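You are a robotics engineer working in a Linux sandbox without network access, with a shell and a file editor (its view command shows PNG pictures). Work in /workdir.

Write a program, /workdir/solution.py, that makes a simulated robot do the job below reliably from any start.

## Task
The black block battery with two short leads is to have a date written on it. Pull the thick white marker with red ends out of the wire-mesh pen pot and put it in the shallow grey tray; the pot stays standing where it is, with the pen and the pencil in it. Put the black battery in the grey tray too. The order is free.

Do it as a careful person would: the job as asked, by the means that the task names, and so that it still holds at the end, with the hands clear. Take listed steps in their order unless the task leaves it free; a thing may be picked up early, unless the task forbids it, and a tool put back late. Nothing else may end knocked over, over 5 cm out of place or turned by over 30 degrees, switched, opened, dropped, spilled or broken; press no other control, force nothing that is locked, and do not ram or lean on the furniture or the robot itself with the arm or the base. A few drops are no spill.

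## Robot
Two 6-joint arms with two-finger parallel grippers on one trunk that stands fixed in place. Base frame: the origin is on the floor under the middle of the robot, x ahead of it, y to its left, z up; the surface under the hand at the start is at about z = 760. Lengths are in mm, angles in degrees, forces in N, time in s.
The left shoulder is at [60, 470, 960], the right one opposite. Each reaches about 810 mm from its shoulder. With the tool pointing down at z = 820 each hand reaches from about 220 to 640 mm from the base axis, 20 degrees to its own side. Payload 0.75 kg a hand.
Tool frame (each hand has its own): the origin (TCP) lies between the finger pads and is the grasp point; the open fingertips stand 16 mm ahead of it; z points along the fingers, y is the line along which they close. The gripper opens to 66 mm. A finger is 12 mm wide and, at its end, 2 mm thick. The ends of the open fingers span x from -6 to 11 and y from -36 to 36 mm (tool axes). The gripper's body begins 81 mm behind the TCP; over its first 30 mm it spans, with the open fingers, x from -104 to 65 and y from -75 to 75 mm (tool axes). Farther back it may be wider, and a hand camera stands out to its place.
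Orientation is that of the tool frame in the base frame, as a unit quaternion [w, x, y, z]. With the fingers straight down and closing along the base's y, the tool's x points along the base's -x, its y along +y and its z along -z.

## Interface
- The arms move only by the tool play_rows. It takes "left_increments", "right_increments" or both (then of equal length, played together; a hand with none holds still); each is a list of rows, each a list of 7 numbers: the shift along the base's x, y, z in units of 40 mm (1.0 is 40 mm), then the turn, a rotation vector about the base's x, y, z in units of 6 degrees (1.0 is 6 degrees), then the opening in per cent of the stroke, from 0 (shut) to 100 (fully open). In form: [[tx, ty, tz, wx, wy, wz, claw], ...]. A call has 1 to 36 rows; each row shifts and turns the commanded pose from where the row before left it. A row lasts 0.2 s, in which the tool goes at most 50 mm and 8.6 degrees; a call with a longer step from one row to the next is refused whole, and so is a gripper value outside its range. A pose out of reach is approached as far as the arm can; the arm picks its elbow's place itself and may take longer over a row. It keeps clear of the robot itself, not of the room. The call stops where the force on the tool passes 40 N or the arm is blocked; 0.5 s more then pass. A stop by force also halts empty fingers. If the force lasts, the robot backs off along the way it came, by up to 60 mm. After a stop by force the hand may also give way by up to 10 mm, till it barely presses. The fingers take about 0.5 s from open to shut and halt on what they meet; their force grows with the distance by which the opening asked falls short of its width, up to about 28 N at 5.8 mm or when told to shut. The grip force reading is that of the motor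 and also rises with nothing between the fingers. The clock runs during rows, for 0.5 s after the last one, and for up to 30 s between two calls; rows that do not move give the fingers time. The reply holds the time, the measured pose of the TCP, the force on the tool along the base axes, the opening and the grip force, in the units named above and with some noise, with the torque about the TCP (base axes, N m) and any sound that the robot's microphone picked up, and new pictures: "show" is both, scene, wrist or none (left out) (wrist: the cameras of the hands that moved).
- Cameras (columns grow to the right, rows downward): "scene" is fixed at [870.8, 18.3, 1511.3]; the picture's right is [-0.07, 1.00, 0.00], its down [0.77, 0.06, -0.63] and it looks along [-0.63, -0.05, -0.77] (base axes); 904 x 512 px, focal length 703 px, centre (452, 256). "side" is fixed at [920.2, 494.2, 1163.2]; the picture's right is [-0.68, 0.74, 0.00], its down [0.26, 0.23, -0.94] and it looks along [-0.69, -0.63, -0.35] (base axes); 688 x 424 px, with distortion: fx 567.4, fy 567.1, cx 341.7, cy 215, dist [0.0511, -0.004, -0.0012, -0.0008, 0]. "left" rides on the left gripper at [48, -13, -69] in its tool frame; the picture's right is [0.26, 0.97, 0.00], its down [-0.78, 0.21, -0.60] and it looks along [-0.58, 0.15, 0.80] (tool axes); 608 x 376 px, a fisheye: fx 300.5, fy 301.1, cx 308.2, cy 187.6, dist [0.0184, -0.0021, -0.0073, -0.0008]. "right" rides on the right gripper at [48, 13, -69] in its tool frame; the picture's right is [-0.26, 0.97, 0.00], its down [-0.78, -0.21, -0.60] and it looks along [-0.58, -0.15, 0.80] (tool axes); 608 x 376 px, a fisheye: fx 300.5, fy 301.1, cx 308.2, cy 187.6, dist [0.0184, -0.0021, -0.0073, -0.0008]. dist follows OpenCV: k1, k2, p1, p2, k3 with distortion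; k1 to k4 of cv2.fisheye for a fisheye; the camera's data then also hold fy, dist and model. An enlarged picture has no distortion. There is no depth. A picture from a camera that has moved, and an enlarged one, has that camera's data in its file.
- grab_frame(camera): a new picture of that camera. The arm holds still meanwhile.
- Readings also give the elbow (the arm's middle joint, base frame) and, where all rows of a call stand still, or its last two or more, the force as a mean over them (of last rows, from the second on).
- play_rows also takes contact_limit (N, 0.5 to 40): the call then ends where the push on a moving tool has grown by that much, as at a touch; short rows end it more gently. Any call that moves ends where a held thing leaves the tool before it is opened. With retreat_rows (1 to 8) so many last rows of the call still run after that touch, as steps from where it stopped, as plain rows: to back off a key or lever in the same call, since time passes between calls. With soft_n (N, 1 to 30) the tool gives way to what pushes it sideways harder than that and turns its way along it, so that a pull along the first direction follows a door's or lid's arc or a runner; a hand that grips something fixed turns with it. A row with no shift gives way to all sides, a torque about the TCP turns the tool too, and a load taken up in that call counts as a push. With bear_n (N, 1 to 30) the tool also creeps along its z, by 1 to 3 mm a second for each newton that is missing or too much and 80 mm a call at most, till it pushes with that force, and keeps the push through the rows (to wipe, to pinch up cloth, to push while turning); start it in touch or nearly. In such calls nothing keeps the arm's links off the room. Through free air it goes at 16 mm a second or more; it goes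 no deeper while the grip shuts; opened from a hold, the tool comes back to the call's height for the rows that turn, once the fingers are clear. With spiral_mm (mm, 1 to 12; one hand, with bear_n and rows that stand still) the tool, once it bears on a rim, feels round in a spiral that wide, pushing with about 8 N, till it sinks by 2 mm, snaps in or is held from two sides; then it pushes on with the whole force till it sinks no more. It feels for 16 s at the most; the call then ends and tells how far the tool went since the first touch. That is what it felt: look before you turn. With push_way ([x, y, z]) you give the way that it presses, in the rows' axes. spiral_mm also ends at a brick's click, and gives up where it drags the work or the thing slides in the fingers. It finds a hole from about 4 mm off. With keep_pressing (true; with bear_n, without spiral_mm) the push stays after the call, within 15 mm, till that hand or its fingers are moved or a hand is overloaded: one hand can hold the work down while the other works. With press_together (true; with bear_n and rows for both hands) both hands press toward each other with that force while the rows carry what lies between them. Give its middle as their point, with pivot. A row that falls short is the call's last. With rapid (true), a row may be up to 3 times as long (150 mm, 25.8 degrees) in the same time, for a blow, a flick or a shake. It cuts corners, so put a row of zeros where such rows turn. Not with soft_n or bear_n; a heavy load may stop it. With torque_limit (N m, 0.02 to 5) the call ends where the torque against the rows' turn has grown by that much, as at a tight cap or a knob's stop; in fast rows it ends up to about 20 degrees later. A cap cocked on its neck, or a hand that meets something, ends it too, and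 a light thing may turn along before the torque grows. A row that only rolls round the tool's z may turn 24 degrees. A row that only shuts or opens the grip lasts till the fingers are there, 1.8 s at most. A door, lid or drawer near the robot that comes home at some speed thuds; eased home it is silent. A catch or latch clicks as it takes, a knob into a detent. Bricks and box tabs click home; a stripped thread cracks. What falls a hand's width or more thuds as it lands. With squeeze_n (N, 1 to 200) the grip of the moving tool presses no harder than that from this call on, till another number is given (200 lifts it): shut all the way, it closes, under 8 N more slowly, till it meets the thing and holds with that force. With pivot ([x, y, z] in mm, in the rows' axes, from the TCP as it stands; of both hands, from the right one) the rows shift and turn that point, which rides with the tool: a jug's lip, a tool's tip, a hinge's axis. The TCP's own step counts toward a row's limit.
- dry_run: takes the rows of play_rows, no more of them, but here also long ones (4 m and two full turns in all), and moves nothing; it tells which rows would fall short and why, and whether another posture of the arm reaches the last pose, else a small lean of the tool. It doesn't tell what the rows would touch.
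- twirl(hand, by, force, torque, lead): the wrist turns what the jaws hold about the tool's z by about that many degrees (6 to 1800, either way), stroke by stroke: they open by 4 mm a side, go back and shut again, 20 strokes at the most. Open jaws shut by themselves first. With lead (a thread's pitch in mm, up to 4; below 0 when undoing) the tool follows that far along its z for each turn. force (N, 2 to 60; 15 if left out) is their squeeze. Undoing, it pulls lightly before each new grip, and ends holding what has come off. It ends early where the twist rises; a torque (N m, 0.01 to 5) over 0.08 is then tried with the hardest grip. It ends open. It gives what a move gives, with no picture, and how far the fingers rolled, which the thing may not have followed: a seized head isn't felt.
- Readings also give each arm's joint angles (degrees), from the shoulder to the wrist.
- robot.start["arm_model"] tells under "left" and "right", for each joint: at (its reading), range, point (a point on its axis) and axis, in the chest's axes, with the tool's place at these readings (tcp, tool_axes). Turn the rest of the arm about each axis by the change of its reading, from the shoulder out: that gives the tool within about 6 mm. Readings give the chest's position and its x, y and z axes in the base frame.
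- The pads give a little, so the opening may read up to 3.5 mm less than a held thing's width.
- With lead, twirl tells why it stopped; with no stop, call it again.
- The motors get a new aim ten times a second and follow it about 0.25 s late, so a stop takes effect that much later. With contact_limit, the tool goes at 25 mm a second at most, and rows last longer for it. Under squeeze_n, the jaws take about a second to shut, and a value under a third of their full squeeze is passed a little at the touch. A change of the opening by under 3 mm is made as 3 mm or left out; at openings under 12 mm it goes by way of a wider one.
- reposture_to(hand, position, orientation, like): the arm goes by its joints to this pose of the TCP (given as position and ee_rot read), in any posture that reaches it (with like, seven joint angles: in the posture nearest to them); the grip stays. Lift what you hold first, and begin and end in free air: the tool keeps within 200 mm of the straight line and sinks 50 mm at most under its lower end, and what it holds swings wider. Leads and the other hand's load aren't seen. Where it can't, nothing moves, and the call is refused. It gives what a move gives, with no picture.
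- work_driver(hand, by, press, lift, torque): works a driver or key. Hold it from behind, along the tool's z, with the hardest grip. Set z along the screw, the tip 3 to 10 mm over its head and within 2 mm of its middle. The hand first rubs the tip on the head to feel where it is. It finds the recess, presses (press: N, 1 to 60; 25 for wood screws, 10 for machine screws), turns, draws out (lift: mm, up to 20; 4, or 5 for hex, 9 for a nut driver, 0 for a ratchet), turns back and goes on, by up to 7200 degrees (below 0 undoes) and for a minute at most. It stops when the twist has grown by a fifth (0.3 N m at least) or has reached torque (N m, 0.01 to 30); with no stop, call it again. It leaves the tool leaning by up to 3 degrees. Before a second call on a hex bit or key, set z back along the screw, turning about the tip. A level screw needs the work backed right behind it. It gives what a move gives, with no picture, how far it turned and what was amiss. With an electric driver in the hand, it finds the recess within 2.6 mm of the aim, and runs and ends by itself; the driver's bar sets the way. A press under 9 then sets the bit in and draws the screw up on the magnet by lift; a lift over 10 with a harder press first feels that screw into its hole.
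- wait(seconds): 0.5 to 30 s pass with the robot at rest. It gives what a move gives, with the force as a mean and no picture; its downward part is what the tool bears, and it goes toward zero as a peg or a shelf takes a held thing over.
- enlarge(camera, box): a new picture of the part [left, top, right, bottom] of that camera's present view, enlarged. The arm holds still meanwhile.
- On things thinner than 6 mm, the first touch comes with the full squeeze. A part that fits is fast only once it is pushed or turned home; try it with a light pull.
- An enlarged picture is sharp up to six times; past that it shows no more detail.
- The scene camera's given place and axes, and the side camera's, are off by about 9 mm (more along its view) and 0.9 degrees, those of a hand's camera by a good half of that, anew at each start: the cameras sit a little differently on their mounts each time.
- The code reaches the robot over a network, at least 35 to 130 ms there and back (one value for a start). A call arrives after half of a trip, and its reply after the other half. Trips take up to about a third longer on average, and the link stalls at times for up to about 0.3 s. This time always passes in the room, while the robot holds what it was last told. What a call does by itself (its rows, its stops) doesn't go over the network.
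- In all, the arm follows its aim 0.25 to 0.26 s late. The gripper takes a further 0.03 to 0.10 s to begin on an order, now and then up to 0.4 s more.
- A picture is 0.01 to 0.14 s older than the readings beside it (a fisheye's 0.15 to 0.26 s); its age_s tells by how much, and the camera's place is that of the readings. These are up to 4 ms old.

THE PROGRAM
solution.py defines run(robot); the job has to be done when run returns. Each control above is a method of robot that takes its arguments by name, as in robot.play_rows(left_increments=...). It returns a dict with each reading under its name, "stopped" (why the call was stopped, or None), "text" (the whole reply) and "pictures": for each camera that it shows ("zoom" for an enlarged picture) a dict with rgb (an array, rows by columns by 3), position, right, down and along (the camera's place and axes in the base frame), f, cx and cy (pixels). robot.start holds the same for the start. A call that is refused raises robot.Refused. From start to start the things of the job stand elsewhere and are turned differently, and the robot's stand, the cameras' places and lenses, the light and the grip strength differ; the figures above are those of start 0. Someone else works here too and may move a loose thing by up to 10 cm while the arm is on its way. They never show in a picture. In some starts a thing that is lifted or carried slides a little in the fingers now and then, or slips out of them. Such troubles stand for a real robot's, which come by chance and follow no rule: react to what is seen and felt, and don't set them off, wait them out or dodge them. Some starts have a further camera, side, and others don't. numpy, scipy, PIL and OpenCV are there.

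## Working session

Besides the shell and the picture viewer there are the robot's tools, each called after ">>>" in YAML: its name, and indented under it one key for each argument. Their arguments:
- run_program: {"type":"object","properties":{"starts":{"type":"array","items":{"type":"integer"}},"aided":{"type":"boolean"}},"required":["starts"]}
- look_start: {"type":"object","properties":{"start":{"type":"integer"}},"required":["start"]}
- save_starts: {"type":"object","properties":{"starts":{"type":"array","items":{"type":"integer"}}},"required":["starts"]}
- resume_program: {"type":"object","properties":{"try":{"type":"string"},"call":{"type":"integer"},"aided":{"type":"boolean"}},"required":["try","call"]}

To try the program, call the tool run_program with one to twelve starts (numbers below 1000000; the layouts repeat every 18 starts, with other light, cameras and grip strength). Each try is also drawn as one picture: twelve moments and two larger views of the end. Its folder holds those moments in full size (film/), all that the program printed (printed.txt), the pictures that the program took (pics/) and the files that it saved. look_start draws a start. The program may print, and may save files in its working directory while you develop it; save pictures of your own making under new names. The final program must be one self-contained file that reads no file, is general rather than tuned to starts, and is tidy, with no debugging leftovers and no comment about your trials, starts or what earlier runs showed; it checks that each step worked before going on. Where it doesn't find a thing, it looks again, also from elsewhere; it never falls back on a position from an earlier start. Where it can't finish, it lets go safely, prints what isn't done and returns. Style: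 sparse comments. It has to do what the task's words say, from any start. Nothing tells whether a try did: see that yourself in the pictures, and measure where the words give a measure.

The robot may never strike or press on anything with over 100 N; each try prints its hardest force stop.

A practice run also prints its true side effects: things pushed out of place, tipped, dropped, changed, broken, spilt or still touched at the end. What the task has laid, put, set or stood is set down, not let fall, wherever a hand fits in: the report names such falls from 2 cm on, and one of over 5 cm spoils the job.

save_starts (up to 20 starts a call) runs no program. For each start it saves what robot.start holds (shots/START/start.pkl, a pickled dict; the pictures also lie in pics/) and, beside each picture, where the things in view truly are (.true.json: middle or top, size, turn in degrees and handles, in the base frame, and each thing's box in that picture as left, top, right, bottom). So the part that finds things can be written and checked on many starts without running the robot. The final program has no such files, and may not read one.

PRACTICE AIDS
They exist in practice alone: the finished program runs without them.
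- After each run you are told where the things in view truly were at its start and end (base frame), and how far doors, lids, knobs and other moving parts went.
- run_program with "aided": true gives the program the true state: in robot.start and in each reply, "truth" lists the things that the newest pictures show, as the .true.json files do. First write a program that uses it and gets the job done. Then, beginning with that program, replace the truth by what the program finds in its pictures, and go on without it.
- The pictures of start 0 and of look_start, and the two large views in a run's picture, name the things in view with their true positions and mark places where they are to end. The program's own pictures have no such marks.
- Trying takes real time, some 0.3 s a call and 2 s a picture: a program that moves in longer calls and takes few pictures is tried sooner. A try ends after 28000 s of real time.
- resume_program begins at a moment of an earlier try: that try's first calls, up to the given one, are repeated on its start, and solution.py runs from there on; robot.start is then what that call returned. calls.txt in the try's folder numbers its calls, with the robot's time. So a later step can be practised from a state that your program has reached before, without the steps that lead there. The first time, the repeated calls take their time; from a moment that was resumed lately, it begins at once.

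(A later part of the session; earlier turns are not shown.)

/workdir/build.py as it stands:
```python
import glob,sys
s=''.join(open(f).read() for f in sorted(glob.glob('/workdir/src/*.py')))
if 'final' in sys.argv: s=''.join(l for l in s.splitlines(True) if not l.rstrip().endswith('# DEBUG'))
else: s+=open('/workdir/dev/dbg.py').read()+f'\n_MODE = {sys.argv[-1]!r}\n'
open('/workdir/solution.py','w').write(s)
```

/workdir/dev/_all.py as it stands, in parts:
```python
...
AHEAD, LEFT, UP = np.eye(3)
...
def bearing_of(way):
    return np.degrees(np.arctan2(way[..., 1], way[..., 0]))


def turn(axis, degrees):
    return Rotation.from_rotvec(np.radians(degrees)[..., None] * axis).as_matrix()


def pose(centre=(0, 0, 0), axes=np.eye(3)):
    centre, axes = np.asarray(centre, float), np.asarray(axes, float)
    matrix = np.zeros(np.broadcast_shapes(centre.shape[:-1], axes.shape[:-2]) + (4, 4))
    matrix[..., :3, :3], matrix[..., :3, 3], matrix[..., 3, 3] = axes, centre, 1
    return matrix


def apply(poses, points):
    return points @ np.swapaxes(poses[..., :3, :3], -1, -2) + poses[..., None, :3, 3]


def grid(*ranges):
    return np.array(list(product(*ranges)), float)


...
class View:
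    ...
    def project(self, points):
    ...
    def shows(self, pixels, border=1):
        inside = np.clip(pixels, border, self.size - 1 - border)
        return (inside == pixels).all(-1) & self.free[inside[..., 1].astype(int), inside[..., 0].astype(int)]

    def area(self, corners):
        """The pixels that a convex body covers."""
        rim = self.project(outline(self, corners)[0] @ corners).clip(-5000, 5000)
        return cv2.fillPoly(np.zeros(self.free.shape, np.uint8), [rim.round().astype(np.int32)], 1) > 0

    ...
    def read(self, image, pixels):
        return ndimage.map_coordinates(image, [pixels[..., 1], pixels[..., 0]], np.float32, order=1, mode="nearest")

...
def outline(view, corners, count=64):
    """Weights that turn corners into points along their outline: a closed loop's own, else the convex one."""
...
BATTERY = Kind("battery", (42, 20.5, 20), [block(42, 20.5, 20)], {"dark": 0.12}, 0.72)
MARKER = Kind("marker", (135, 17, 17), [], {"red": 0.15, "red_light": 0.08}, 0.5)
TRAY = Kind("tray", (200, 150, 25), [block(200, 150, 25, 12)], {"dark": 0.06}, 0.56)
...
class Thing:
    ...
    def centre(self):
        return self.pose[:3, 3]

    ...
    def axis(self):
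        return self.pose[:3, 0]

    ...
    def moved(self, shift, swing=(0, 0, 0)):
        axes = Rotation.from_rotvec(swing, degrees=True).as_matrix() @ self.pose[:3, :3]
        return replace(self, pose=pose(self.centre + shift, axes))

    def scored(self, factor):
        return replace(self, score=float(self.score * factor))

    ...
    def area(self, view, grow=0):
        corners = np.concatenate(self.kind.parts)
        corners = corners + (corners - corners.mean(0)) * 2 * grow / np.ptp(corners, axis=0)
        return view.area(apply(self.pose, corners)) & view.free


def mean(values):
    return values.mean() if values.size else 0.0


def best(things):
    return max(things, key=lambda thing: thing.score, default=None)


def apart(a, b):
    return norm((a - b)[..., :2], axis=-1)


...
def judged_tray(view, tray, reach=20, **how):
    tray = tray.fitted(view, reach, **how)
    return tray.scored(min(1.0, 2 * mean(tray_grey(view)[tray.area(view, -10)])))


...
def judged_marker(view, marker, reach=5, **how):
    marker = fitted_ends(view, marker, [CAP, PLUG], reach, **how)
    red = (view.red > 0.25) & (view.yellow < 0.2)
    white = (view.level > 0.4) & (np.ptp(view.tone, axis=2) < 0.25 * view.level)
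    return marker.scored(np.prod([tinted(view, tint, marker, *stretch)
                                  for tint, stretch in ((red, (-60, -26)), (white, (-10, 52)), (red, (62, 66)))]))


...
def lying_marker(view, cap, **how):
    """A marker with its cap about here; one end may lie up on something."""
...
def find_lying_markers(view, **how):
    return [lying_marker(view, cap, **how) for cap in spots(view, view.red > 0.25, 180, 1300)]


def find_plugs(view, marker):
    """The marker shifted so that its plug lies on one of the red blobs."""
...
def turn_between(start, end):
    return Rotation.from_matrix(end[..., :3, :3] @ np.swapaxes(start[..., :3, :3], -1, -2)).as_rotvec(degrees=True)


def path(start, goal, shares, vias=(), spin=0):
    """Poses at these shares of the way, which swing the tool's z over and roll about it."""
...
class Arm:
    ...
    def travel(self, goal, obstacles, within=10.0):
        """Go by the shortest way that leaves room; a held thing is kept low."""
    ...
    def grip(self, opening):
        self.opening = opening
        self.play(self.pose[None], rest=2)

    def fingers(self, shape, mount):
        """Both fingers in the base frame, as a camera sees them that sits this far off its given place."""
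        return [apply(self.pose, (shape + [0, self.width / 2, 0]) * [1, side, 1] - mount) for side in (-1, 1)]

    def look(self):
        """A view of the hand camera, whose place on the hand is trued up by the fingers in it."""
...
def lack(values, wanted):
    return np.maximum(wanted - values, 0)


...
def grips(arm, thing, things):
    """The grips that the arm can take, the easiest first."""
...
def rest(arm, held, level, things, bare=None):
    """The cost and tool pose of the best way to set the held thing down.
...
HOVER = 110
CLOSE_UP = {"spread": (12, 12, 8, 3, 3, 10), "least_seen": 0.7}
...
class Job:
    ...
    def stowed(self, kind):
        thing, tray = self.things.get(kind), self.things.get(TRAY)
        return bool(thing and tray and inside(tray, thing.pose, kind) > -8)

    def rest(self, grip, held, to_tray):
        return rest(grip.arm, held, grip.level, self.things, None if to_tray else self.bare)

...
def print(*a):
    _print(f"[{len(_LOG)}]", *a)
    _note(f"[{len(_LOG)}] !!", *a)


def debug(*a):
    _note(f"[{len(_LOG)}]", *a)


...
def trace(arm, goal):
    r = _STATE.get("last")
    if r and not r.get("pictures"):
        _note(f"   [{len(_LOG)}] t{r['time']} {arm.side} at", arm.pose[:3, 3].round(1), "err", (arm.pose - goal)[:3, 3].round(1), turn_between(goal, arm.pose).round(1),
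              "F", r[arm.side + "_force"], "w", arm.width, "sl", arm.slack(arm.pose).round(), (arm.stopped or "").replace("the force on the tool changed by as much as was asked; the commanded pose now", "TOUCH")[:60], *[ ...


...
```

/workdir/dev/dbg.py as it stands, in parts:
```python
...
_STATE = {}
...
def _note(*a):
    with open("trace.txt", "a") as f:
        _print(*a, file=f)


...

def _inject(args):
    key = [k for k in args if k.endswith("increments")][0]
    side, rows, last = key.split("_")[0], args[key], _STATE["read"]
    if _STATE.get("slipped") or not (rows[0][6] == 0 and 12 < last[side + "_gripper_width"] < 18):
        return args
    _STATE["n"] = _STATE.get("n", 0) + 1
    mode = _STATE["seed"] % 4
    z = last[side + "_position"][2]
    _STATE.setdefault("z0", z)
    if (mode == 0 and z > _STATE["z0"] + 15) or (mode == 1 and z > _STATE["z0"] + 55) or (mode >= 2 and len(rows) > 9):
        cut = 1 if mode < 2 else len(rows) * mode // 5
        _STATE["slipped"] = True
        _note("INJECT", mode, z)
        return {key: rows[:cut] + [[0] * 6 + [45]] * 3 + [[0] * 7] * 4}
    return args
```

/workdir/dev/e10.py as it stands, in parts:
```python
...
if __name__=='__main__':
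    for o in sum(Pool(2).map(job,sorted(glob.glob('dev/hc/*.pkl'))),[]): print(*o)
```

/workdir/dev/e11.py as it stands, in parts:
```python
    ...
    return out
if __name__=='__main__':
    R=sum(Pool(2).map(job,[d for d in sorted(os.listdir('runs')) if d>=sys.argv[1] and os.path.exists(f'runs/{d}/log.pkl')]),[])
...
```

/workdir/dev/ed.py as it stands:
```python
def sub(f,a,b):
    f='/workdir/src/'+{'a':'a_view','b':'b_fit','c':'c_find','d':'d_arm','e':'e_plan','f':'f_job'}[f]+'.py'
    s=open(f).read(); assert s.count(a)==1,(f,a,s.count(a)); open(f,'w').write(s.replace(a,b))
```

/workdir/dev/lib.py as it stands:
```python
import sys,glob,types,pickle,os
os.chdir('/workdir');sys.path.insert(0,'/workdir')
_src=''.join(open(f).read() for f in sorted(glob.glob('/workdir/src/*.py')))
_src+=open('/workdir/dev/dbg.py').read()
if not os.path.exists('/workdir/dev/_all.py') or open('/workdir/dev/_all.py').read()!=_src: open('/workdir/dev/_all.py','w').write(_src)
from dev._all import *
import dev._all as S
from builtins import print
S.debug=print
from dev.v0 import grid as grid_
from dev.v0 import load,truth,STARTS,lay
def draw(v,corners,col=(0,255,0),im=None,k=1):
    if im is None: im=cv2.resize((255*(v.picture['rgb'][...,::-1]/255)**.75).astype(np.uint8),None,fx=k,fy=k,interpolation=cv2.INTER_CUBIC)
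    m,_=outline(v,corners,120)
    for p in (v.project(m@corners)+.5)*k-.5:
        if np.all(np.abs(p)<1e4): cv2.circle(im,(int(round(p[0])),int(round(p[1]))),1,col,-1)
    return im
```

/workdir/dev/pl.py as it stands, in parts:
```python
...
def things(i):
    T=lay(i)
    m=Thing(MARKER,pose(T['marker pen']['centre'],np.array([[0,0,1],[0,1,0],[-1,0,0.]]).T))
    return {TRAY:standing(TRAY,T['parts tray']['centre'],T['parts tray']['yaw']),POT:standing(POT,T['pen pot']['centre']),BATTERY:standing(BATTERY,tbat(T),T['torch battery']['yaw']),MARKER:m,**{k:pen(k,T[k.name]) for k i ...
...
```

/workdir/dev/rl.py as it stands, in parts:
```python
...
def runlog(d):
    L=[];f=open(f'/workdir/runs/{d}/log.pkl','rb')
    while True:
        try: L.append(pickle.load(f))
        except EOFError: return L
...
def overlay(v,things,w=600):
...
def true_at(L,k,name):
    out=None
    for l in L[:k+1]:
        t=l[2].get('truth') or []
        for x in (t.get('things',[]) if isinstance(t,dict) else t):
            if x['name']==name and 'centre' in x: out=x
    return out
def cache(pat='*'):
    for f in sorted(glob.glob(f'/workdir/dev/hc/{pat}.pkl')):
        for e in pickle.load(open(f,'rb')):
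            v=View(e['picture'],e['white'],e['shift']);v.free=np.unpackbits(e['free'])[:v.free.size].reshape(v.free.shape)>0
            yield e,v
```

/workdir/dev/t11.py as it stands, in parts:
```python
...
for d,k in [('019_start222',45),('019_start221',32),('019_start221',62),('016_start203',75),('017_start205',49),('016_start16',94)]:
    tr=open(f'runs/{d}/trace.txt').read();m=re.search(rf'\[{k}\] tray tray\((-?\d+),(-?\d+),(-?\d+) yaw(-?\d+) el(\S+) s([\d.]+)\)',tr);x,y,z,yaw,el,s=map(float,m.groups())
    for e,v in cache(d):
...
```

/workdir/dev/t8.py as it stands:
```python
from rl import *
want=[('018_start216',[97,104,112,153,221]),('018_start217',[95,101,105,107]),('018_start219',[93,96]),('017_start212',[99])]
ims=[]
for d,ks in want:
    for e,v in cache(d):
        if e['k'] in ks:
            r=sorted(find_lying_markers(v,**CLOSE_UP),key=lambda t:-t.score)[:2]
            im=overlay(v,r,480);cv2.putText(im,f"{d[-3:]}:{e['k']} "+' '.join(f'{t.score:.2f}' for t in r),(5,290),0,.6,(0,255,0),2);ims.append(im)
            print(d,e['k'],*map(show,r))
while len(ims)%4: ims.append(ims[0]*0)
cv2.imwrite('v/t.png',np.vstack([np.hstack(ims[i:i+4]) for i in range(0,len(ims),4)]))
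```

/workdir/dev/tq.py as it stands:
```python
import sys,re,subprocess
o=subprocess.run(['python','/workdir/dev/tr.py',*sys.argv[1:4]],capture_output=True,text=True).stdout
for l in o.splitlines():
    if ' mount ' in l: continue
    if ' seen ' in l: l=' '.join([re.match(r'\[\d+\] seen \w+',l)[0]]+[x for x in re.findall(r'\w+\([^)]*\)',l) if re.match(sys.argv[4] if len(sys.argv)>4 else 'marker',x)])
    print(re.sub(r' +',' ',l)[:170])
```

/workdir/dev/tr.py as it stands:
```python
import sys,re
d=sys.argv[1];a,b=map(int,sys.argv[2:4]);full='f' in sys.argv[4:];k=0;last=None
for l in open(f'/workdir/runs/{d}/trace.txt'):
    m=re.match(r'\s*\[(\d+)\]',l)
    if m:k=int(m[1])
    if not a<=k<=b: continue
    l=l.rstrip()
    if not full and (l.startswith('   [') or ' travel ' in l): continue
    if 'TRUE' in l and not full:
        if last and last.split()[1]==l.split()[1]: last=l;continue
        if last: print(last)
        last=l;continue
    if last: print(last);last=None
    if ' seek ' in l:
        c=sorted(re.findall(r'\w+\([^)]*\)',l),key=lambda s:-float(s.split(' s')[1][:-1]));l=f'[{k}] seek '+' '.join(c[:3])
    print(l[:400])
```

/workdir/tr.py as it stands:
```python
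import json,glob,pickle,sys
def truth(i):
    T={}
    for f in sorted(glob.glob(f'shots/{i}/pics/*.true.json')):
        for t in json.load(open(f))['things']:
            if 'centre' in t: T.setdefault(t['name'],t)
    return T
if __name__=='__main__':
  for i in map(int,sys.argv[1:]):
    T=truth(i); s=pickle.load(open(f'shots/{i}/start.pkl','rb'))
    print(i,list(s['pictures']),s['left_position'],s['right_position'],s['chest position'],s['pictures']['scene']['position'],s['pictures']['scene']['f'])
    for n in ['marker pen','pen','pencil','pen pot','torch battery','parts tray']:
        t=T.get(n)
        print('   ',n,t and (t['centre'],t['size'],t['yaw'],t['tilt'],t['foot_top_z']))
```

View /workdir/v/t.png

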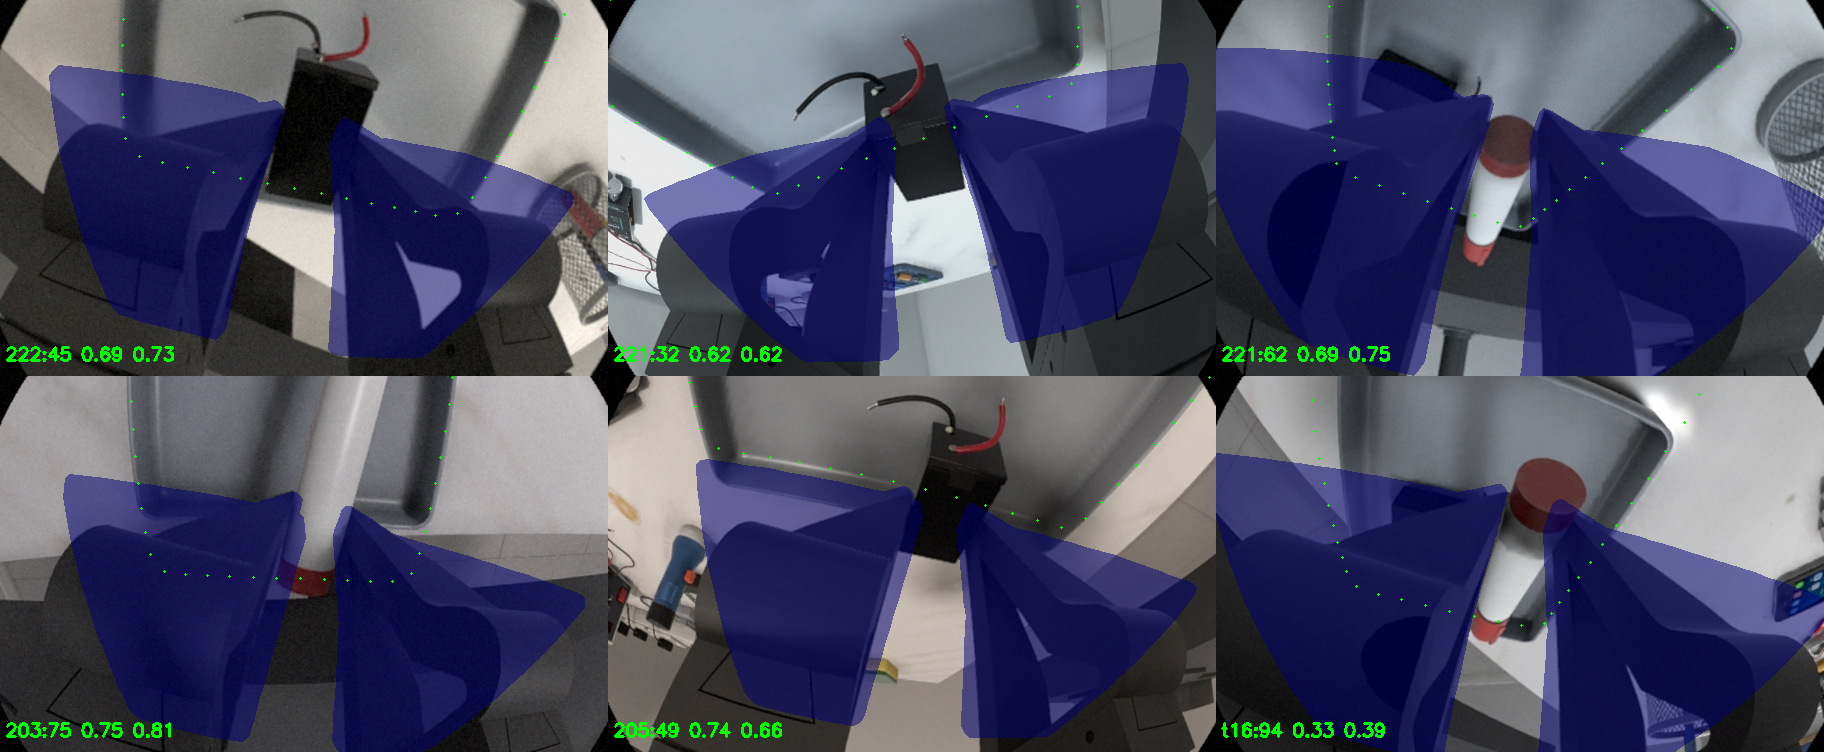

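```bash
cd /workdir && for d in runs/*; do f=$d/trace.txt; [ -f $f ] || f=$d/printed.txt; if grep -q "slipped" $f && ! grep -q INJECT $f; then echo $d $(grep slipped $f | tr '\n' ' '); fi; done; ls runs | wc -l; cd dev; cat > e13.py <<'EOF'
from rl import *
# how the held thing sits in the hand over the carry (truth against readings)
for d in sorted(os.listdir('runs')):
    if d<sys.argv[1] or not os.path.exists(f'runs/{d}/log.pkl'): continue
    L=runlog(d);seq=[];out=[]
    for k,l in enumerate(L):
        r=l[2]
        if l[0]!='play_rows': continue
        key=[x for x in l[1] if x.endswith('increments')][0];s=key.split('_')[0];w=r[s+'_gripper_width']
        if l[1][key][-1][6]==0 and 10<w<26:
            t=true_at(L,k,'torch battery' if w>18.5 else 'marker pen');q=r[s+'_ee_rot']
            if not t: continue
            P=pose(r[s+'_position'],Rotation.from_quat(q[1:]+q[:1]).as_matrix());seq.append((k,w,apply(inv(P),np.array([t['centre']],float))[0]))
        elif seq:
            a=np.array([x[2] for x in seq]);out.append((seq[0][0],round(seq[0][1]),a[0].round(),a[-1].round(),round(norm(a[-1]-a[0]))));seq=[]
    for o in out:
        if o[4]>12: print(d,*o)
EOF
python e13.py 014
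```

```text
runs/011_start1 Trying again: the battery has slipped out of the fingers
runs/011_start2 Trying again: the battery has slipped out of the fingers
runs/013_start3 [16] !! Trying again: the battery has slipped out of the fingers
runs/017_start210 [47] !! Trying again: the battery has slipped out of the fingers
66
014_start10 85 16 [-32.  -8.  15.] [-41.  10.  11.] 21
014_start11 36 15 [ 49. -13.  34.] [42. -2. 28.] 15
014_start12 12 21 [-0.  3.  7.] [ 9. 15.  5.] 15
015_start16 28 16 [-45.  17.  41.] [-40.  -4.  36.] 22
015_start76 55 15 [ 59. -16.  23.] [53.  2. 12.] 21
016_start16 84 15 [-50.  15.  38.] [-42.  -3.  32.] 21
016_start201 81 16 [37. 11. 12.] [47. -1. 14.] 15
016_start202 41 16 [-51.  12.  36.] [-45.  -2.  22.] 20
016_start203 19 21 [ 16. -11.   1.] [23.  1. 13.] 19
016_start206 96 15 [ 59. -17.  21.] [48. -6. 15.] 17
016_start206 175 21 [-12.  -4.   6.] [-1.  4.  8.] 14
016_start207 83 16 [50. -8. 25.] [43.  7. 20.] 18
016_start208 94 16 [-30.  -8.  14.] [-37.  10.  18.] 21
017_start205 44 21 [ 14. -11.   3.] [21. -6. 14.] 15
017_start206 62 21 [20. -8.  5.] [-2. -6.  7.] 23
017_start206 88 15 [ 59. -17.  22.] [48. -5. 15.] 19
017_start207 40 16 [52. -7. 27.] [44.  7. 21.] 17
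017_start209 15 21 [ 19. -15.   6.] [19.  0.  6.] 15
017_start209 72 16 [-50.  11.  39.] [-44.   2.  29.] 15
017_start210 21 21 [-10.  -9.  19.] [-15.   6.  15.] 16
017_start210 91 16 [-43.   5.  31.] [-36.  -1.  22.] 13
018_start214 89 16 [-44.  16.  41.] [-36.  -4.  42.] 23
018_start218 244 16 [  6. -14.  21.] [ 6. -4. 13.] 13
019_start216 57 21 [  9. -13.   4.] [  9. -10.  18.] 15
019_start221 51 15 [-37.   6.  30.] [-64.   2.  36.] 28
```

```bash
cd /workdir && grep INJECT runs/019_start221/trace.txt; cd dev; cat > e14.py <<'EOF'
from rl import *
from multiprocessing import Pool
cv2.setNumThreads(1)
def job(d):
    out=[];tr=open(f'runs/{d}/trace.txt').read()
    for e,v in cache(d):
        k=e['k'];m=re.search(rf'\[{k}\] tray tray\((-?\d+),(-?\d+),(-?\d+) yaw(-?\d+) el(\S+) s([\d.]+)\) \[([^\]]*)\] \[([^\]]*)\]',tr)
        if not m: continue
        x,y,z,yaw,el,s=map(float,m.groups()[:6]);dl=np.array(m[7].split(),float);tn=np.array(m[8].split(),float)
        t=Thing(TRAY,pose([x-dl[0],y-dl[1],772.5],turn(UP,yaw-tn[2])))
        v.free&=~ndimage.binary_dilation(v.area(apply(e['pose'],grid((-60,35),(-10,10),(0,18)))),iterations=5)
        old=best(judged_tray(v,t,r,spread=(12,12,5,3,3,4),least_seen=.25) for r in(12,30))
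        J=partial(judged_tray,v,reach=12,spread=(12,12,5,3,3,4),least_seen=.4)
        new=best(J(t.moved(sh)).scored(1-norm(sh)/300) for sh in grid((0,-20,20),(0,-20,20),[0]))
        seen=v.shows(v.project(outline(v,apply(new.pose,TRAY.parts[0]))[0]@apply(new.pose,TRAY.parts[0])),3).mean()
        im=overlay(v,[new,old],480);cv2.putText(im,f"{d[1:3]}_{d[9:]}:{k} old {old.score:.2f} new {new.score:.2f}",(5,290),0,.6,(0,255,0),2)
        out.append((d,k,old.score,new.score,apart(old.centre,new.centre),apart(new.centre,t.centre),seen,im))
    return out
if __name__=='__main__':
    R=sum(Pool(2).map(job,[os.path.basename(f)[:-4] for f in sorted(glob.glob('dev/hc/*.pkl')) if os.path.basename(f)>'014']),[])
    a=np.array([r[2:7] for r in R]);print(len(a));print(np.percentile(a,[0,5,25,50,75,95,100],axis=0).round(2))
    ims=[r[-1] for r in sorted(R,key=lambda r:-r[4])[:12]]
    cv2.imwrite('v/t.png',np.vstack([np.hstack(ims[i:i+4]) for i in range(0,12,4)]))
EOF
OMP_NUM_THREADS=1 python e14.py
```

```text
INJECT 0 898.6
92
[[ 0.14  0.14  0.    0.25  0.16]
 [ 0.46  0.38  0.    1.75  0.17]
 [ 0.74  0.48  0.    5.77  0.22]
 [ 0.84  0.62  0.   10.38  0.28]
 [ 0.96  0.78  2.34 18.13  0.36]
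 [ 1.    0.94 25.73 28.27  0.44]
 [ 1.    1.   32.03 31.98  0.73]]
```

View /workdir/v/t.png

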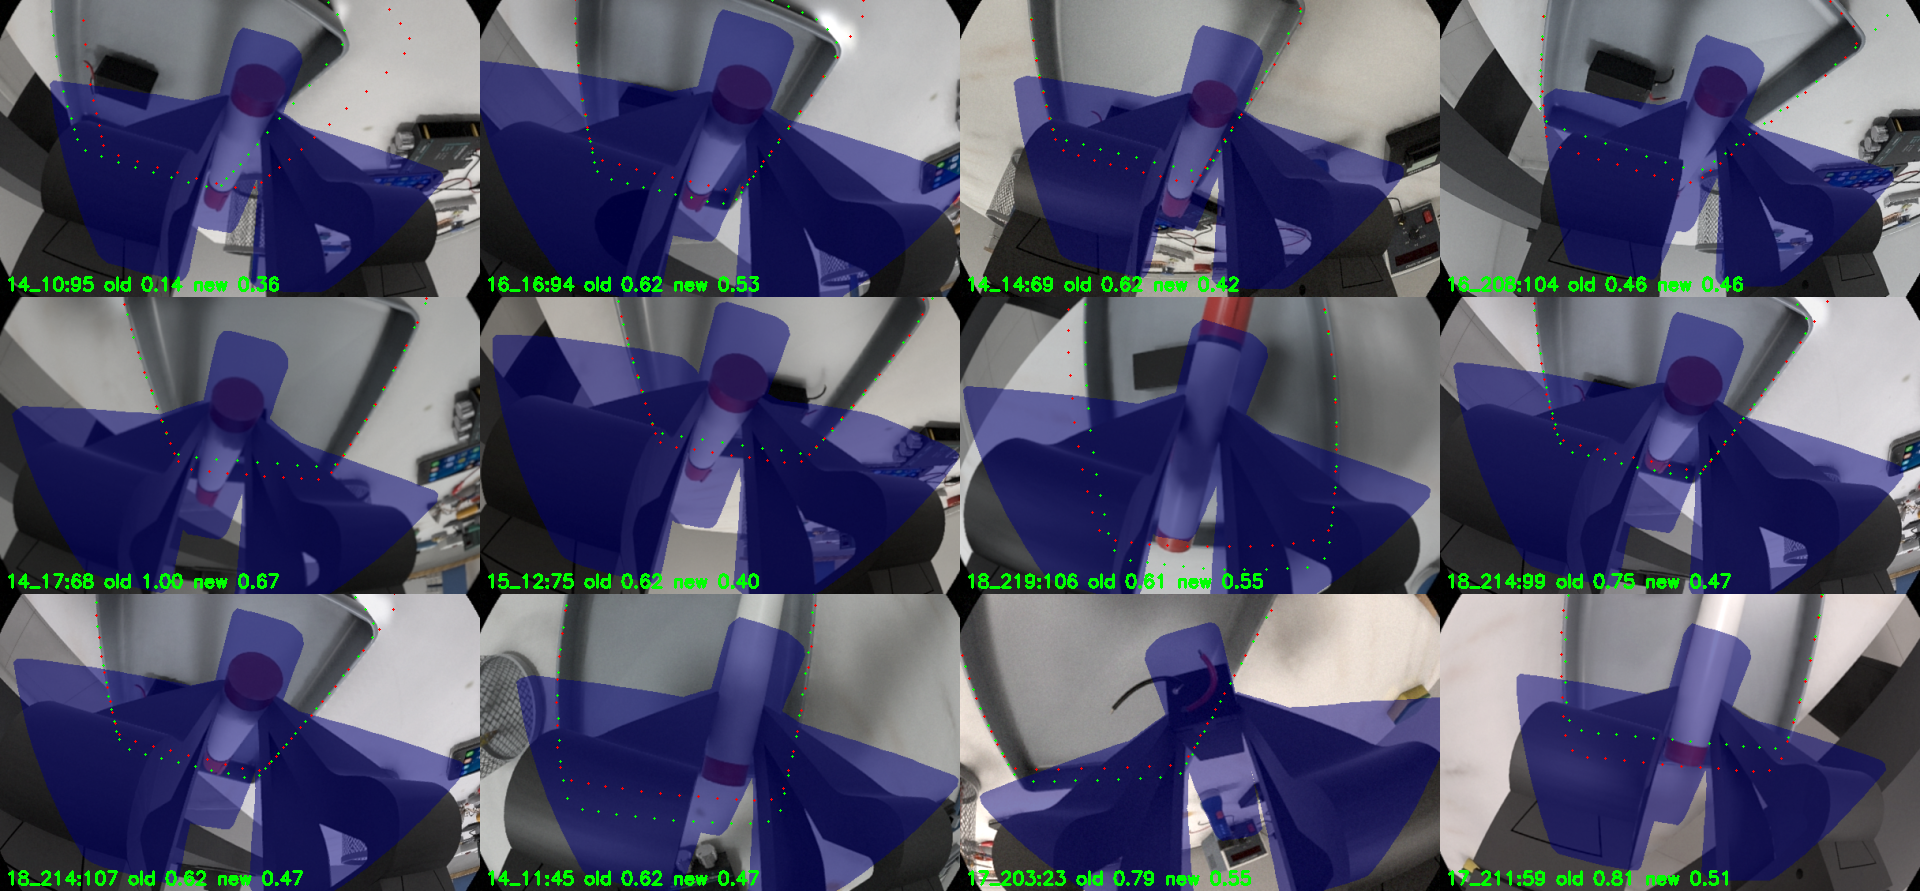

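```bash
cd /workdir/dev && sed -i 's/least_seen=.4)/least_seen=.25)/; s/1-norm(sh)\/300/1-norm(sh)\/110/; s/reach=12,/reach=15,/' e14.py && OMP_NUM_THREADS=1 python e14.py
```

```text
92
[[ 0.14  0.17  0.    0.2   0.16]
 [ 0.46  0.53  0.02  1.63  0.17]
 [ 0.74  0.74  0.05  5.64  0.22]
 [ 0.84  0.82  0.13  9.28  0.27]
 [ 0.96  0.95  0.41 14.88  0.35]
 [ 1.    1.   21.37 23.51  0.44]
 [ 1.    1.   38.04 30.03  0.73]]
```

View /workdir/v/t.png

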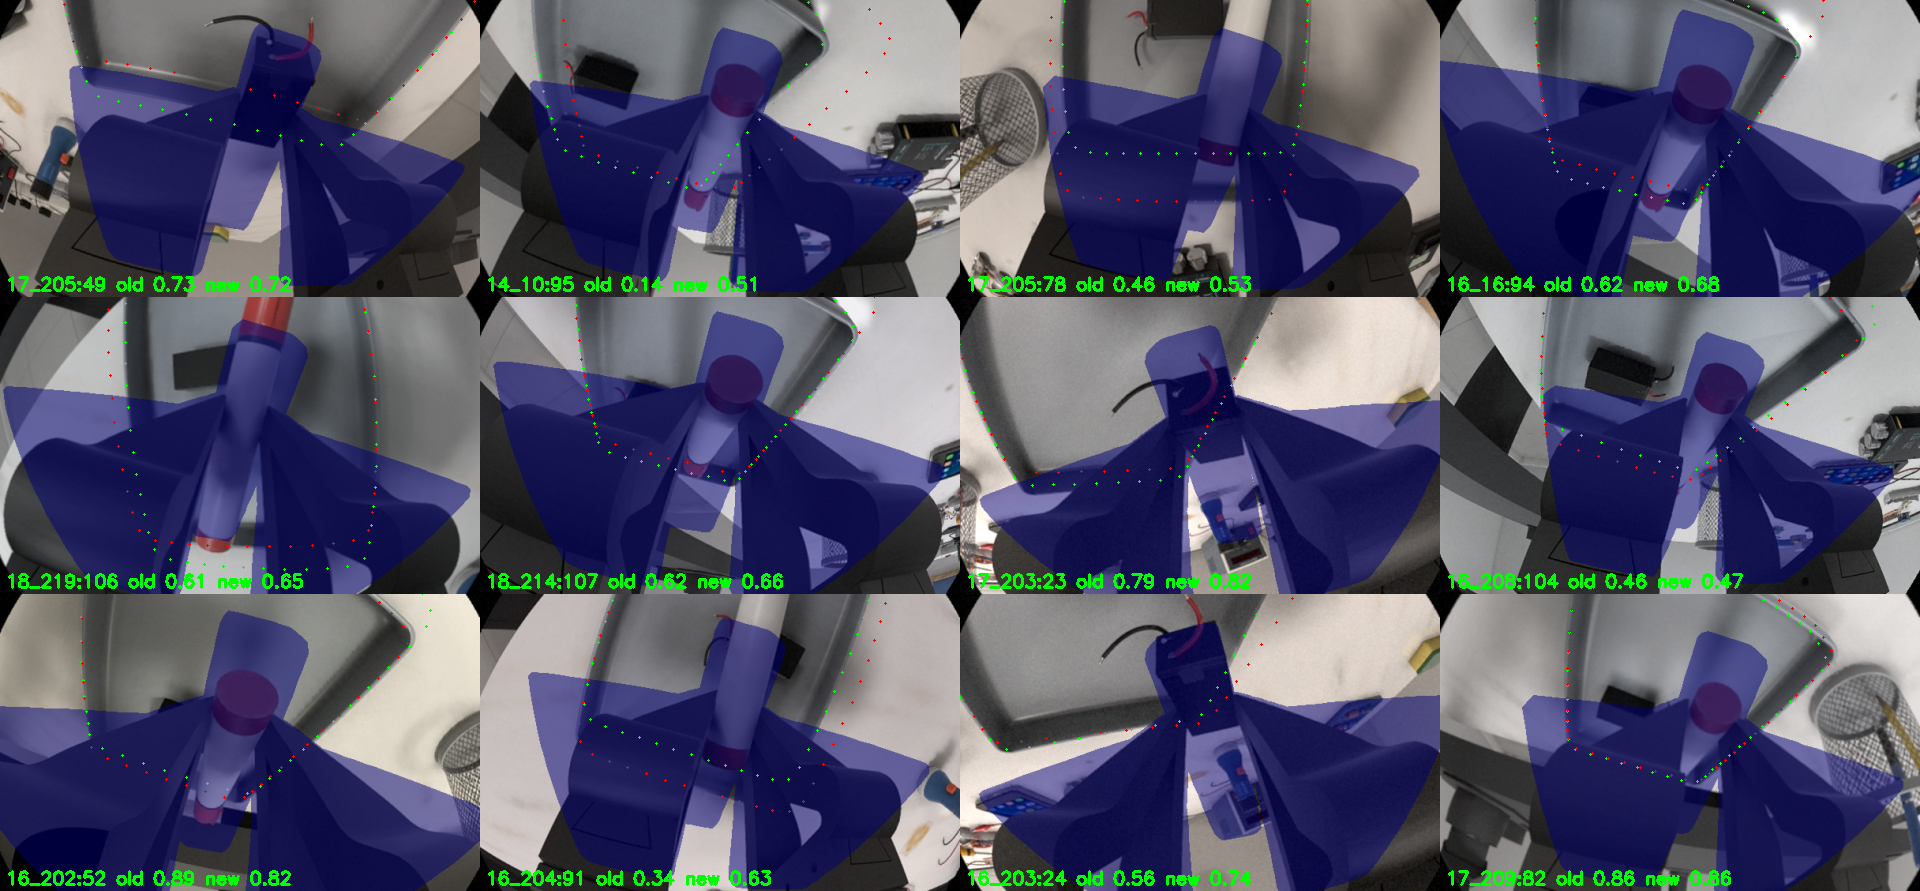

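```bash
cd /workdir/dev && cat > e_.py <<'EOF'
from ed import sub
sub('f','''    def tray_seen(self, arm):
        """Check the tray from the hand; where that fails, from the fixed cameras."""
        tray, view = self.things[TRAY], arm.look()
''','''    def held_seen(self, arm, view):
        """The marker is long, so it matters if it has slid or swung in the fingers."""
        if arm.held.kind is MARKER:
            held = Thing(MARKER, arm.pose @ arm.held.pose)
            seen = best(judged_marker(view, held.moved(slide * held.axis, swing * arm.pose[:3, 1]), spread=(5,) * 6, least_seen=0.5)
                        for slide, swing in grid((0, -8, -16), (0, -12, 12)))
            debug("held", round(seen.score, 2), ((inv(arm.pose) @ seen.pose - arm.held.pose)[:3, 3]).round(1),  # DEBUG
                  (turn_between(held.pose, seen.pose) @ arm.pose[:3, :3]).round(1))  # DEBUG
            if seen.score > MARKER.sure:
                arm.held = squeezed(seen, arm.pose)

    def tray_seen(self, arm, view):
        """Check the tray from the hand; where that fails, from the fixed cameras."""
        tray = self.things[TRAY]
''')
sub('f','''        seen = best(judged_tray(view, tray, reach, spread=(12, 12, 5, 3, 3, 4), least_seen=0.25) for reach in (12, 30))
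''','''        seen = best(judged_tray(view, tray.moved(shift), 15, spread=(12, 12, 5, 3, 3, 4), least_seen=0.25)
                    .scored(1 - norm(shift) / 110) for shift in grid((0, -20, 20), (0, -20, 20), [0]))
''')
sub('f','''        arm, kind, tray = grip.arm, grip.arm.held.kind, self.things[TRAY]
        goal = self.rest(grip, arm.held, to_tray)[1]
''','''        arm, held, kind, tray = grip.arm, grip.arm.held, grip.arm.held.kind, self.things[TRAY]
        goal = self.rest(grip, held, to_tray)[1]
''')
sub('f','''        if to_tray and not self.tray_seen(arm):
''','''        view = arm.look()
        self.held_seen(arm, view)
        if to_tray and not self.tray_seen(arm, view):
''')
sub('f','''        goal = self.things[TRAY].pose @ inv(tray.pose) @ goal
''','''        goal = self.things[TRAY].pose @ inv(tray.pose) @ goal @ held.pose @ inv(arm.held.pose)
''')
sub('f','''        cheapest, choice = np.inf, None
        for arm in self.arms:
            def effort''','''        cheapest, choice = np.inf, None
        detour = 45 * (1 + (thing.kind is MARKER) + 2 * (thing.kind in self.laid))
        for arm in self.arms:
            def effort''')
sub('f','(0 if to_tray else 45)','(0 if to_tray else detour)')
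sub('e','''            cost += 0.6 * lack(np.abs((inv(tray.pose) @ poses @ held.pose)[:, 1, 3]), 32)''','''            cost += lack(np.abs((inv(tray.pose) @ poses @ held.pose)[:, :2, 3]), (45, 32)) @ (0.2, 0.6)''')
sub('e','''    skews = (0, -12, 12, -24, 24) if thing.kind is BATTERY else (0,)
    bearing, skew, roll, pitch, shift = grid(bearings, skews, (0, -8, 8, -16, 16), range(-40, 41, 8), (0, -8, 8)).T
''','''    skews, shifts = (range(-24, 25, 12), (0, -8, 8)) if thing.kind is BATTERY else ((0,), range(-45, 46, 15))
    bearing, skew, roll, pitch, shift = grid(bearings, skews, range(-16, 17, 8), range(-40, 41, 8), shifts).T
''')
sub('e','''    underside = thing.centre[2] - thing.kind.size[2] / 2
''','''    underside = thing.centre[2] + shift * thing.axis[2] - thing.kind.size[2] / 2
''')
sub('e','''@ (0.9, 1.2, 0.3, 0.8) +''','''@ (0.9, 1.2, 0.3, 34 / thing.kind.size[0]) +''')
sub('f','''        """What has fallen into the tray is taken up and set down properly, if the fingers have room."""
        if not self.stowed(kind):
            return True
        return kind not in self.laid and self.setbacks[kind] < 3 and any(
            grip.cost < 60 for arm in self.arms for grip in grips(arm, self.things[kind], self.things))
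''','''        """What has fallen into the tray is taken up again and set down properly."""
        return not self.stowed(kind) or kind not in self.laid and self.setbacks[kind] < 4
''')
sub('f','''        hover = pose([60 if kind is MARKER and not self.things[kind].upright else 15, 0, -HOVER])
        for _ in range(4):
            self.attempt = aim = grip
''','''        for _ in range(4):
            self.attempt = aim = grip
''')
sub('f','aim.arm.travel(aim.pose @ hover, ','aim.arm.travel(vantage(aim.pose, self.things[kind]), ')
sub('f','HOVER = 110\n','')
sub('e','''def squeezed(thing, tool):''','''def vantage(tool, thing):
    """A pose short of a grip, from which the hand camera has the thing in view."""
    middle = (inv(tool) @ thing.pose)[0, 3]
    return tool @ pose([middle + 58 if thing.kind is MARKER and not thing.upright else 15, 0, -110])


def squeezed(thing, tool):''')
EOF
python e_.py; grep -n "HOVER" ../src/*; cd ..; python dev/tq.py 019_start218 50 135 'marker' | grep -v "^ *\[[0-9]*\] t[0-9]" | cut -c1-200
```

```text
INJECT 2 995.9
 TRUE marker pen [620. 38. 773.] yaw 171.0 tilt 43
[52] !! Trying again: the marker has slipped out of the fingers
[60] seen scene marker(477,-34,829 yaw70 el71 s0.36) marker(633,38,769 yaw-10 el7 s0.95)
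[60] plan left cost 57 90 tray [622. 42. 789.] z [ 0.6 -0.32 -0.74] y [ 0.17 0.95 -0.28]
[62] seek marker(587,-15,794 yaw-67 el12 s0.05) marker(588,-29,793 yaw104 el-3 s0.02)
[62] !! Trying again: the marker is not where it was seen
[67] seen scene marker(477,-34,828 yaw70 el71 s0.36) marker(633,38,768 yaw-10 el7 s0.96)
[67] plan left cost 57 97 tray [622. 42. 789.] z [ 0.6 -0.32 -0.74] y [ 0.17 0.95 -0.28]
[69] seek marker(587,-27,802 yaw107 el-9 s0.15) marker(586,-17,788 yaw-71 el8 s0.05)
[69] !! Trying again: the marker is not where it was seen
[74] seen scene marker(477,-35,829 yaw70 el71 s0.36) marker(633,38,768 yaw-10 el7 s0.72)
[74] plan left cost 66 107 tray [626. 41. 786.] z [ 0.6 -0.32 -0.74] y [-0.17 -0.95 0.28]
[76] seek marker(625,21,773 yaw-8 el6 s0.78) marker(745,-183,778 yaw152 el-12 s0.35) marker(625,-615,782 yaw92 el14 s0.05)
[76] plan left cost 73 104 tray [610. 25. 793.] z [ 0.61 -0.3 -0.74] y [-0.14 -0.95 0.28]
[80] track marker(615,26,786 yaw-9 el7 s0.95) [-10.5 5.1 10.5] [-0.1 -0.8 -0.4]
[80] miss [-2.7 -1.2 23.7]
[82] track marker(615,27,774 yaw-8 el7 s0.93) [-0.4 0.5 -1.2] [ 0.2 -1.3 0.3]
[82] miss [-1.3 -0.2 1.2]
[83] touch 18.7 rise -0.9
 TRUE marker pen [620. 34. 774.] yaw 172.0 tilt 19
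[84] width 0.0
[84] !! Trying again: the fingers did not close on the marker
 TRUE marker pen [617. 39. 773.] yaw 174.0 tilt 40
[95] seen scene marker(486,-40,827 yaw96 el66 s0.43) marker(630,38,769 yaw-8 el6 s0.72)
[95] plan left cost 67 108 tray [622. 41. 786.] z [ 0.61 -0.3 -0.74] y [-0.13 -0.95 0.28]
[97] seek marker(619,28,758 yaw-6 el7 s0.88) marker(731,-152,776 yaw147 el-6 s0.21) marker(674,-37,786 yaw83 el-4 s0.03)
[97] plan left cost 66 103 tray [611. 30. 794.] z [ 0.62 -0.27 -0.74] y [-0.09 -0.96 0.28]
[101] track marker(613,26,775 yaw-6 el7 s0.90) [-5.8 -1.2 -1.2] [ 0.2 -0.5 -0.5]
[101] miss [-4.2 1.8 36.3]
[103] track marker(612,28,775 yaw-6 el8 s0.91) [-0.9 1.2 -1.4] [ 0. -1.3 0.5]
[103] miss [-2.1 -2.2 1.9]
[104] touch 21.2 rise 1.0
 TRUE marker pen [618. 33. 774.] yaw 174.0 tilt 9
[105] width 0.0
[105] !! Trying again: the fingers did not close on the marker
 TRUE marker pen [616. 38. 772.] yaw 175.0 tilt 40
[114] seen scene marker(487,-42,825 yaw95 el64 s0.43) marker(629,38,768 yaw-6 el6 s0.72)
[114] plan left cost 57 117 tray [617. 41. 789.] z [ 0.62 -0.28 -0.74] y [ 0.11 0.96 -0.28]
[116] seek marker(523,32,755 yaw173 el-1 s0.36) marker(573,-25,785 yaw111 el-9 s0.06) marker(624,-142,789 yaw110 el-9 s0.00)
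[116] !! Trying again: the marker is not where it was seen
[122] seen scene marker(487,-42,825 yaw95 el64 s0.43) marker(629,38,768 yaw-6 el6 s0.54)
[122] plan left cost 69 136 tray [621. 40. 786.] z [ 0.62 -0.28 -0.74] y [-0.11 -0.96 0.28]
[124] seek marker(617,27,758 yaw-4 el6 s0.85) marker(605,-519,767 yaw103 el0 s0.28) marker(730,-153,776 yaw147 el-6 s0.15)
[124] plan left cost 70 132 tray [609. 29. 793.] z [ 0.62 -0.26 -0.74] y [-0.07 -0.96 0.28]
[128] track marker(611,26,774 yaw-5 el7 s0.91) [-5.6 -1.1 -1.8] [ 0.2 -0.7 -0.3]
[128] miss [-5.8 0.1 38.2]
[130] track marker(611,27,775 yaw-5 el7 s0.99) [-0.8 0.7 -0.8] [-0.4 -0.7 0. ]
[130] miss [-1.4 -2.2 -0.3]
[131] touch 17.6 rise -0.4
 TRUE marker pen [616. 32. 774.] yaw 176.0 tilt 11
[132] width 0.0
[132] !! Trying again: the fingers did not close on the marker
```

View /workdir/runs/019_start218/film.png

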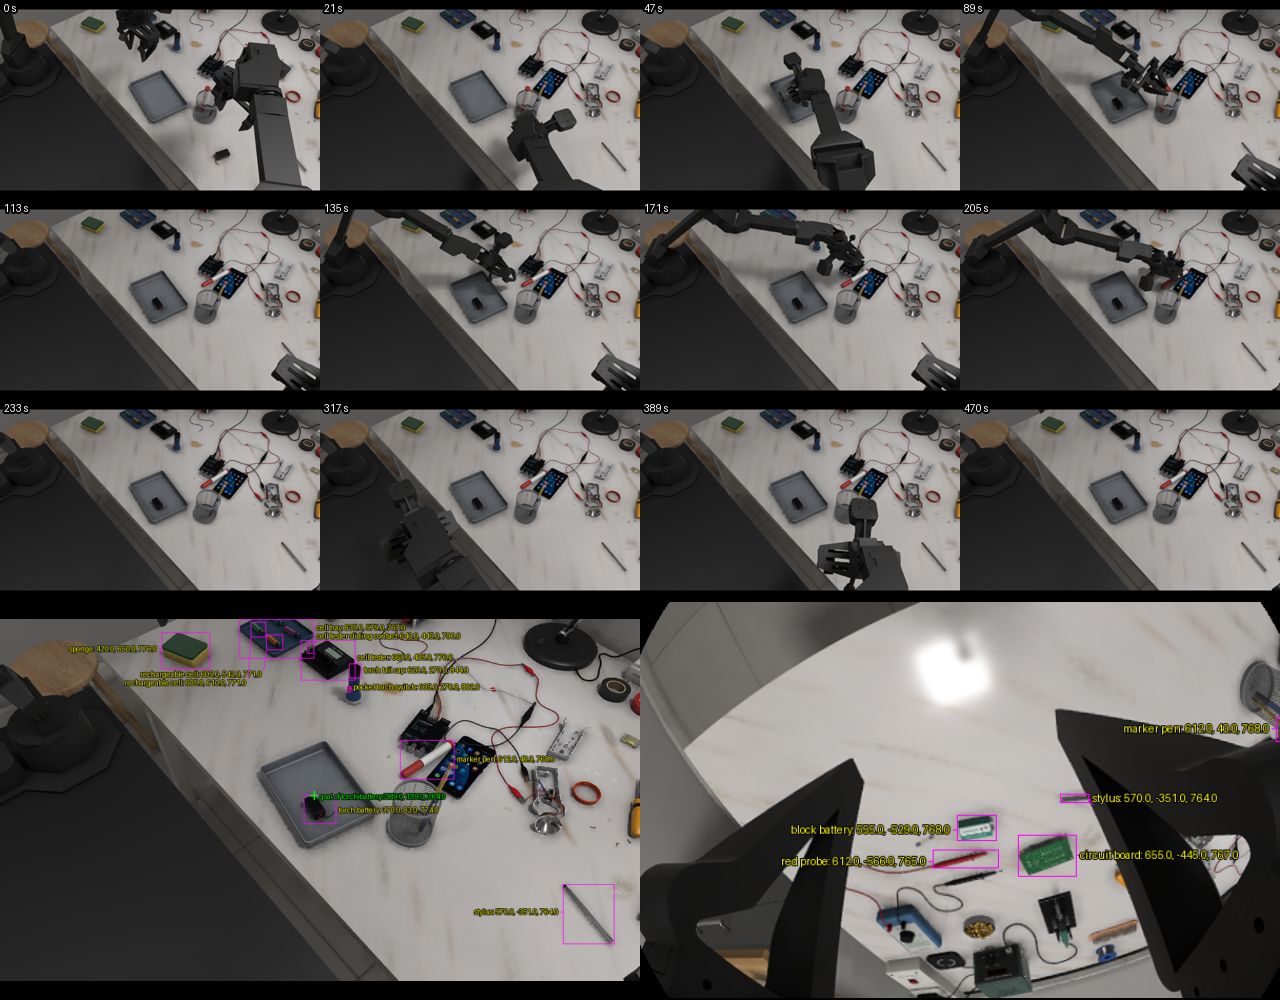

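```bash
cd /workdir/dev && sed -i "s/^want=.*/want=[('019_start218',[62,69,116,124])]/" t8.py && OMP_NUM_THREADS=1 python t8.py
```

```text
019_start218 62 marker(585,-26,796 yaw107 el-9 s0.20) marker(588,-16,777 yaw-79 el11 s0.01)
019_start218 69 marker(530,36,772 yaw170 el-3 s0.41) marker(585,-25,797 yaw108 el-8 s0.17)
019_start218 116 marker(528,29,771 yaw174 el-3 s0.43) marker(572,-28,800 yaw107 el-6 s0.03)
019_start218 124 marker(617,27,778 yaw-4 el6 s0.85) marker(733,-166,789 yaw151 el-7 s0.22)
```

View /workdir/v/t.png

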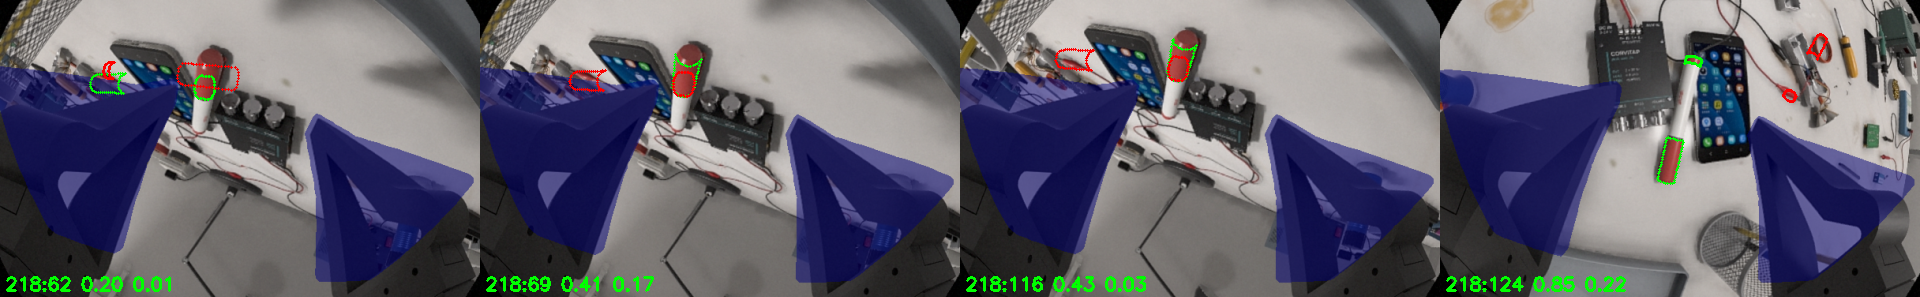

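```bash
cd /workdir/dev && cat > e_.py <<'EOF'
from ed import sub
sub('c','def lying_marker(view, cap, **how):','def lying_marker(view, cap, yaws=range(0, 360, 3), **how):')
sub('c','grid(range(0, 360, 3), (0, -0.17, 0.17)','grid(yaws, (0, -0.17, 0.17)')
sub('f','''        else:
            guesses = find_plugs(view, thing) if thing.upright else find_lying_markers(view, **CLOSE_UP)
''','''        elif thing.upright:
            guesses = find_plugs(view, thing)
        else:
            guesses = find_lying_markers(view, yaws=bearing_of(thing.axis) + np.arange(-21, 22, 3), **CLOSE_UP)
''')
EOF
python e_.py; sed -i "s/find_lying_markers(v,/find_lying_markers(v,yaws=np.arange(-30,13,3),/" t8.py; OMP_NUM_THREADS=1 python t8.py; cd ..; python build.py slip;  python -c "import solution"
```

```text
019_start218 62 marker(730,-166,771 yaw-5 el0 s0.13) marker(600,13,775 yaw-35 el2 s0.00)
019_start218 69 marker(728,-174,769 yaw-13 el-1 s0.18) marker(612,14,768 yaw-25 el-6 s0.00)
019_start218 116 marker(835,-301,777 yaw-35 el-0 s0.23) marker(722,-170,766 yaw-4 el-2 s0.04)
019_start218 124 marker(617,27,778 yaw-4 el6 s0.85) marker(711,-159,774 yaw-34 el10 s0.06)
```

```bash
cd /workdir && python - <<'EOF'
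s=open('dev/dbg.py').read()
i=s.index('def _inject')
s=s[:i]+'''def _inject(args):
    key = [k for k in args if k.endswith("increments")][0]
    side, rows, last = key.split("_")[0], args[key], _STATE["read"]
    rng = np.random.default_rng(abs(_STATE["seed"]))
    lo, hi, n = (12, 18, rng.integers(2, 11)) if rng.random() < 0.3 else (19, 24, rng.integers(1, 12))
    if _STATE.get("slipped") or len(rows) < 2 or "bear_n" in args or not (rows[0][6] == 0 and lo < last[side + "_gripper_width"] < hi):
        return args
    _STATE["n"] = _STATE.get("n", 0) + 1 + (len(rows) > 7)
    if _STATE["n"] >= n * (1 if lo < 15 else 0.6):
        cut = int(rng.random() * len(rows)) + 1
        _STATE["slipped"] = True
        _note("INJECT", lo, n, cut, len(rows))
        return {key: rows[:cut] + [[0] * 6 + [55]] * 4 + [[0] * 7] * 4}
    return args
'''
open('dev/dbg.py','w').write(s)
EOF
python build.py slip;  python -c "import solution"
```

```text
(no output)
```

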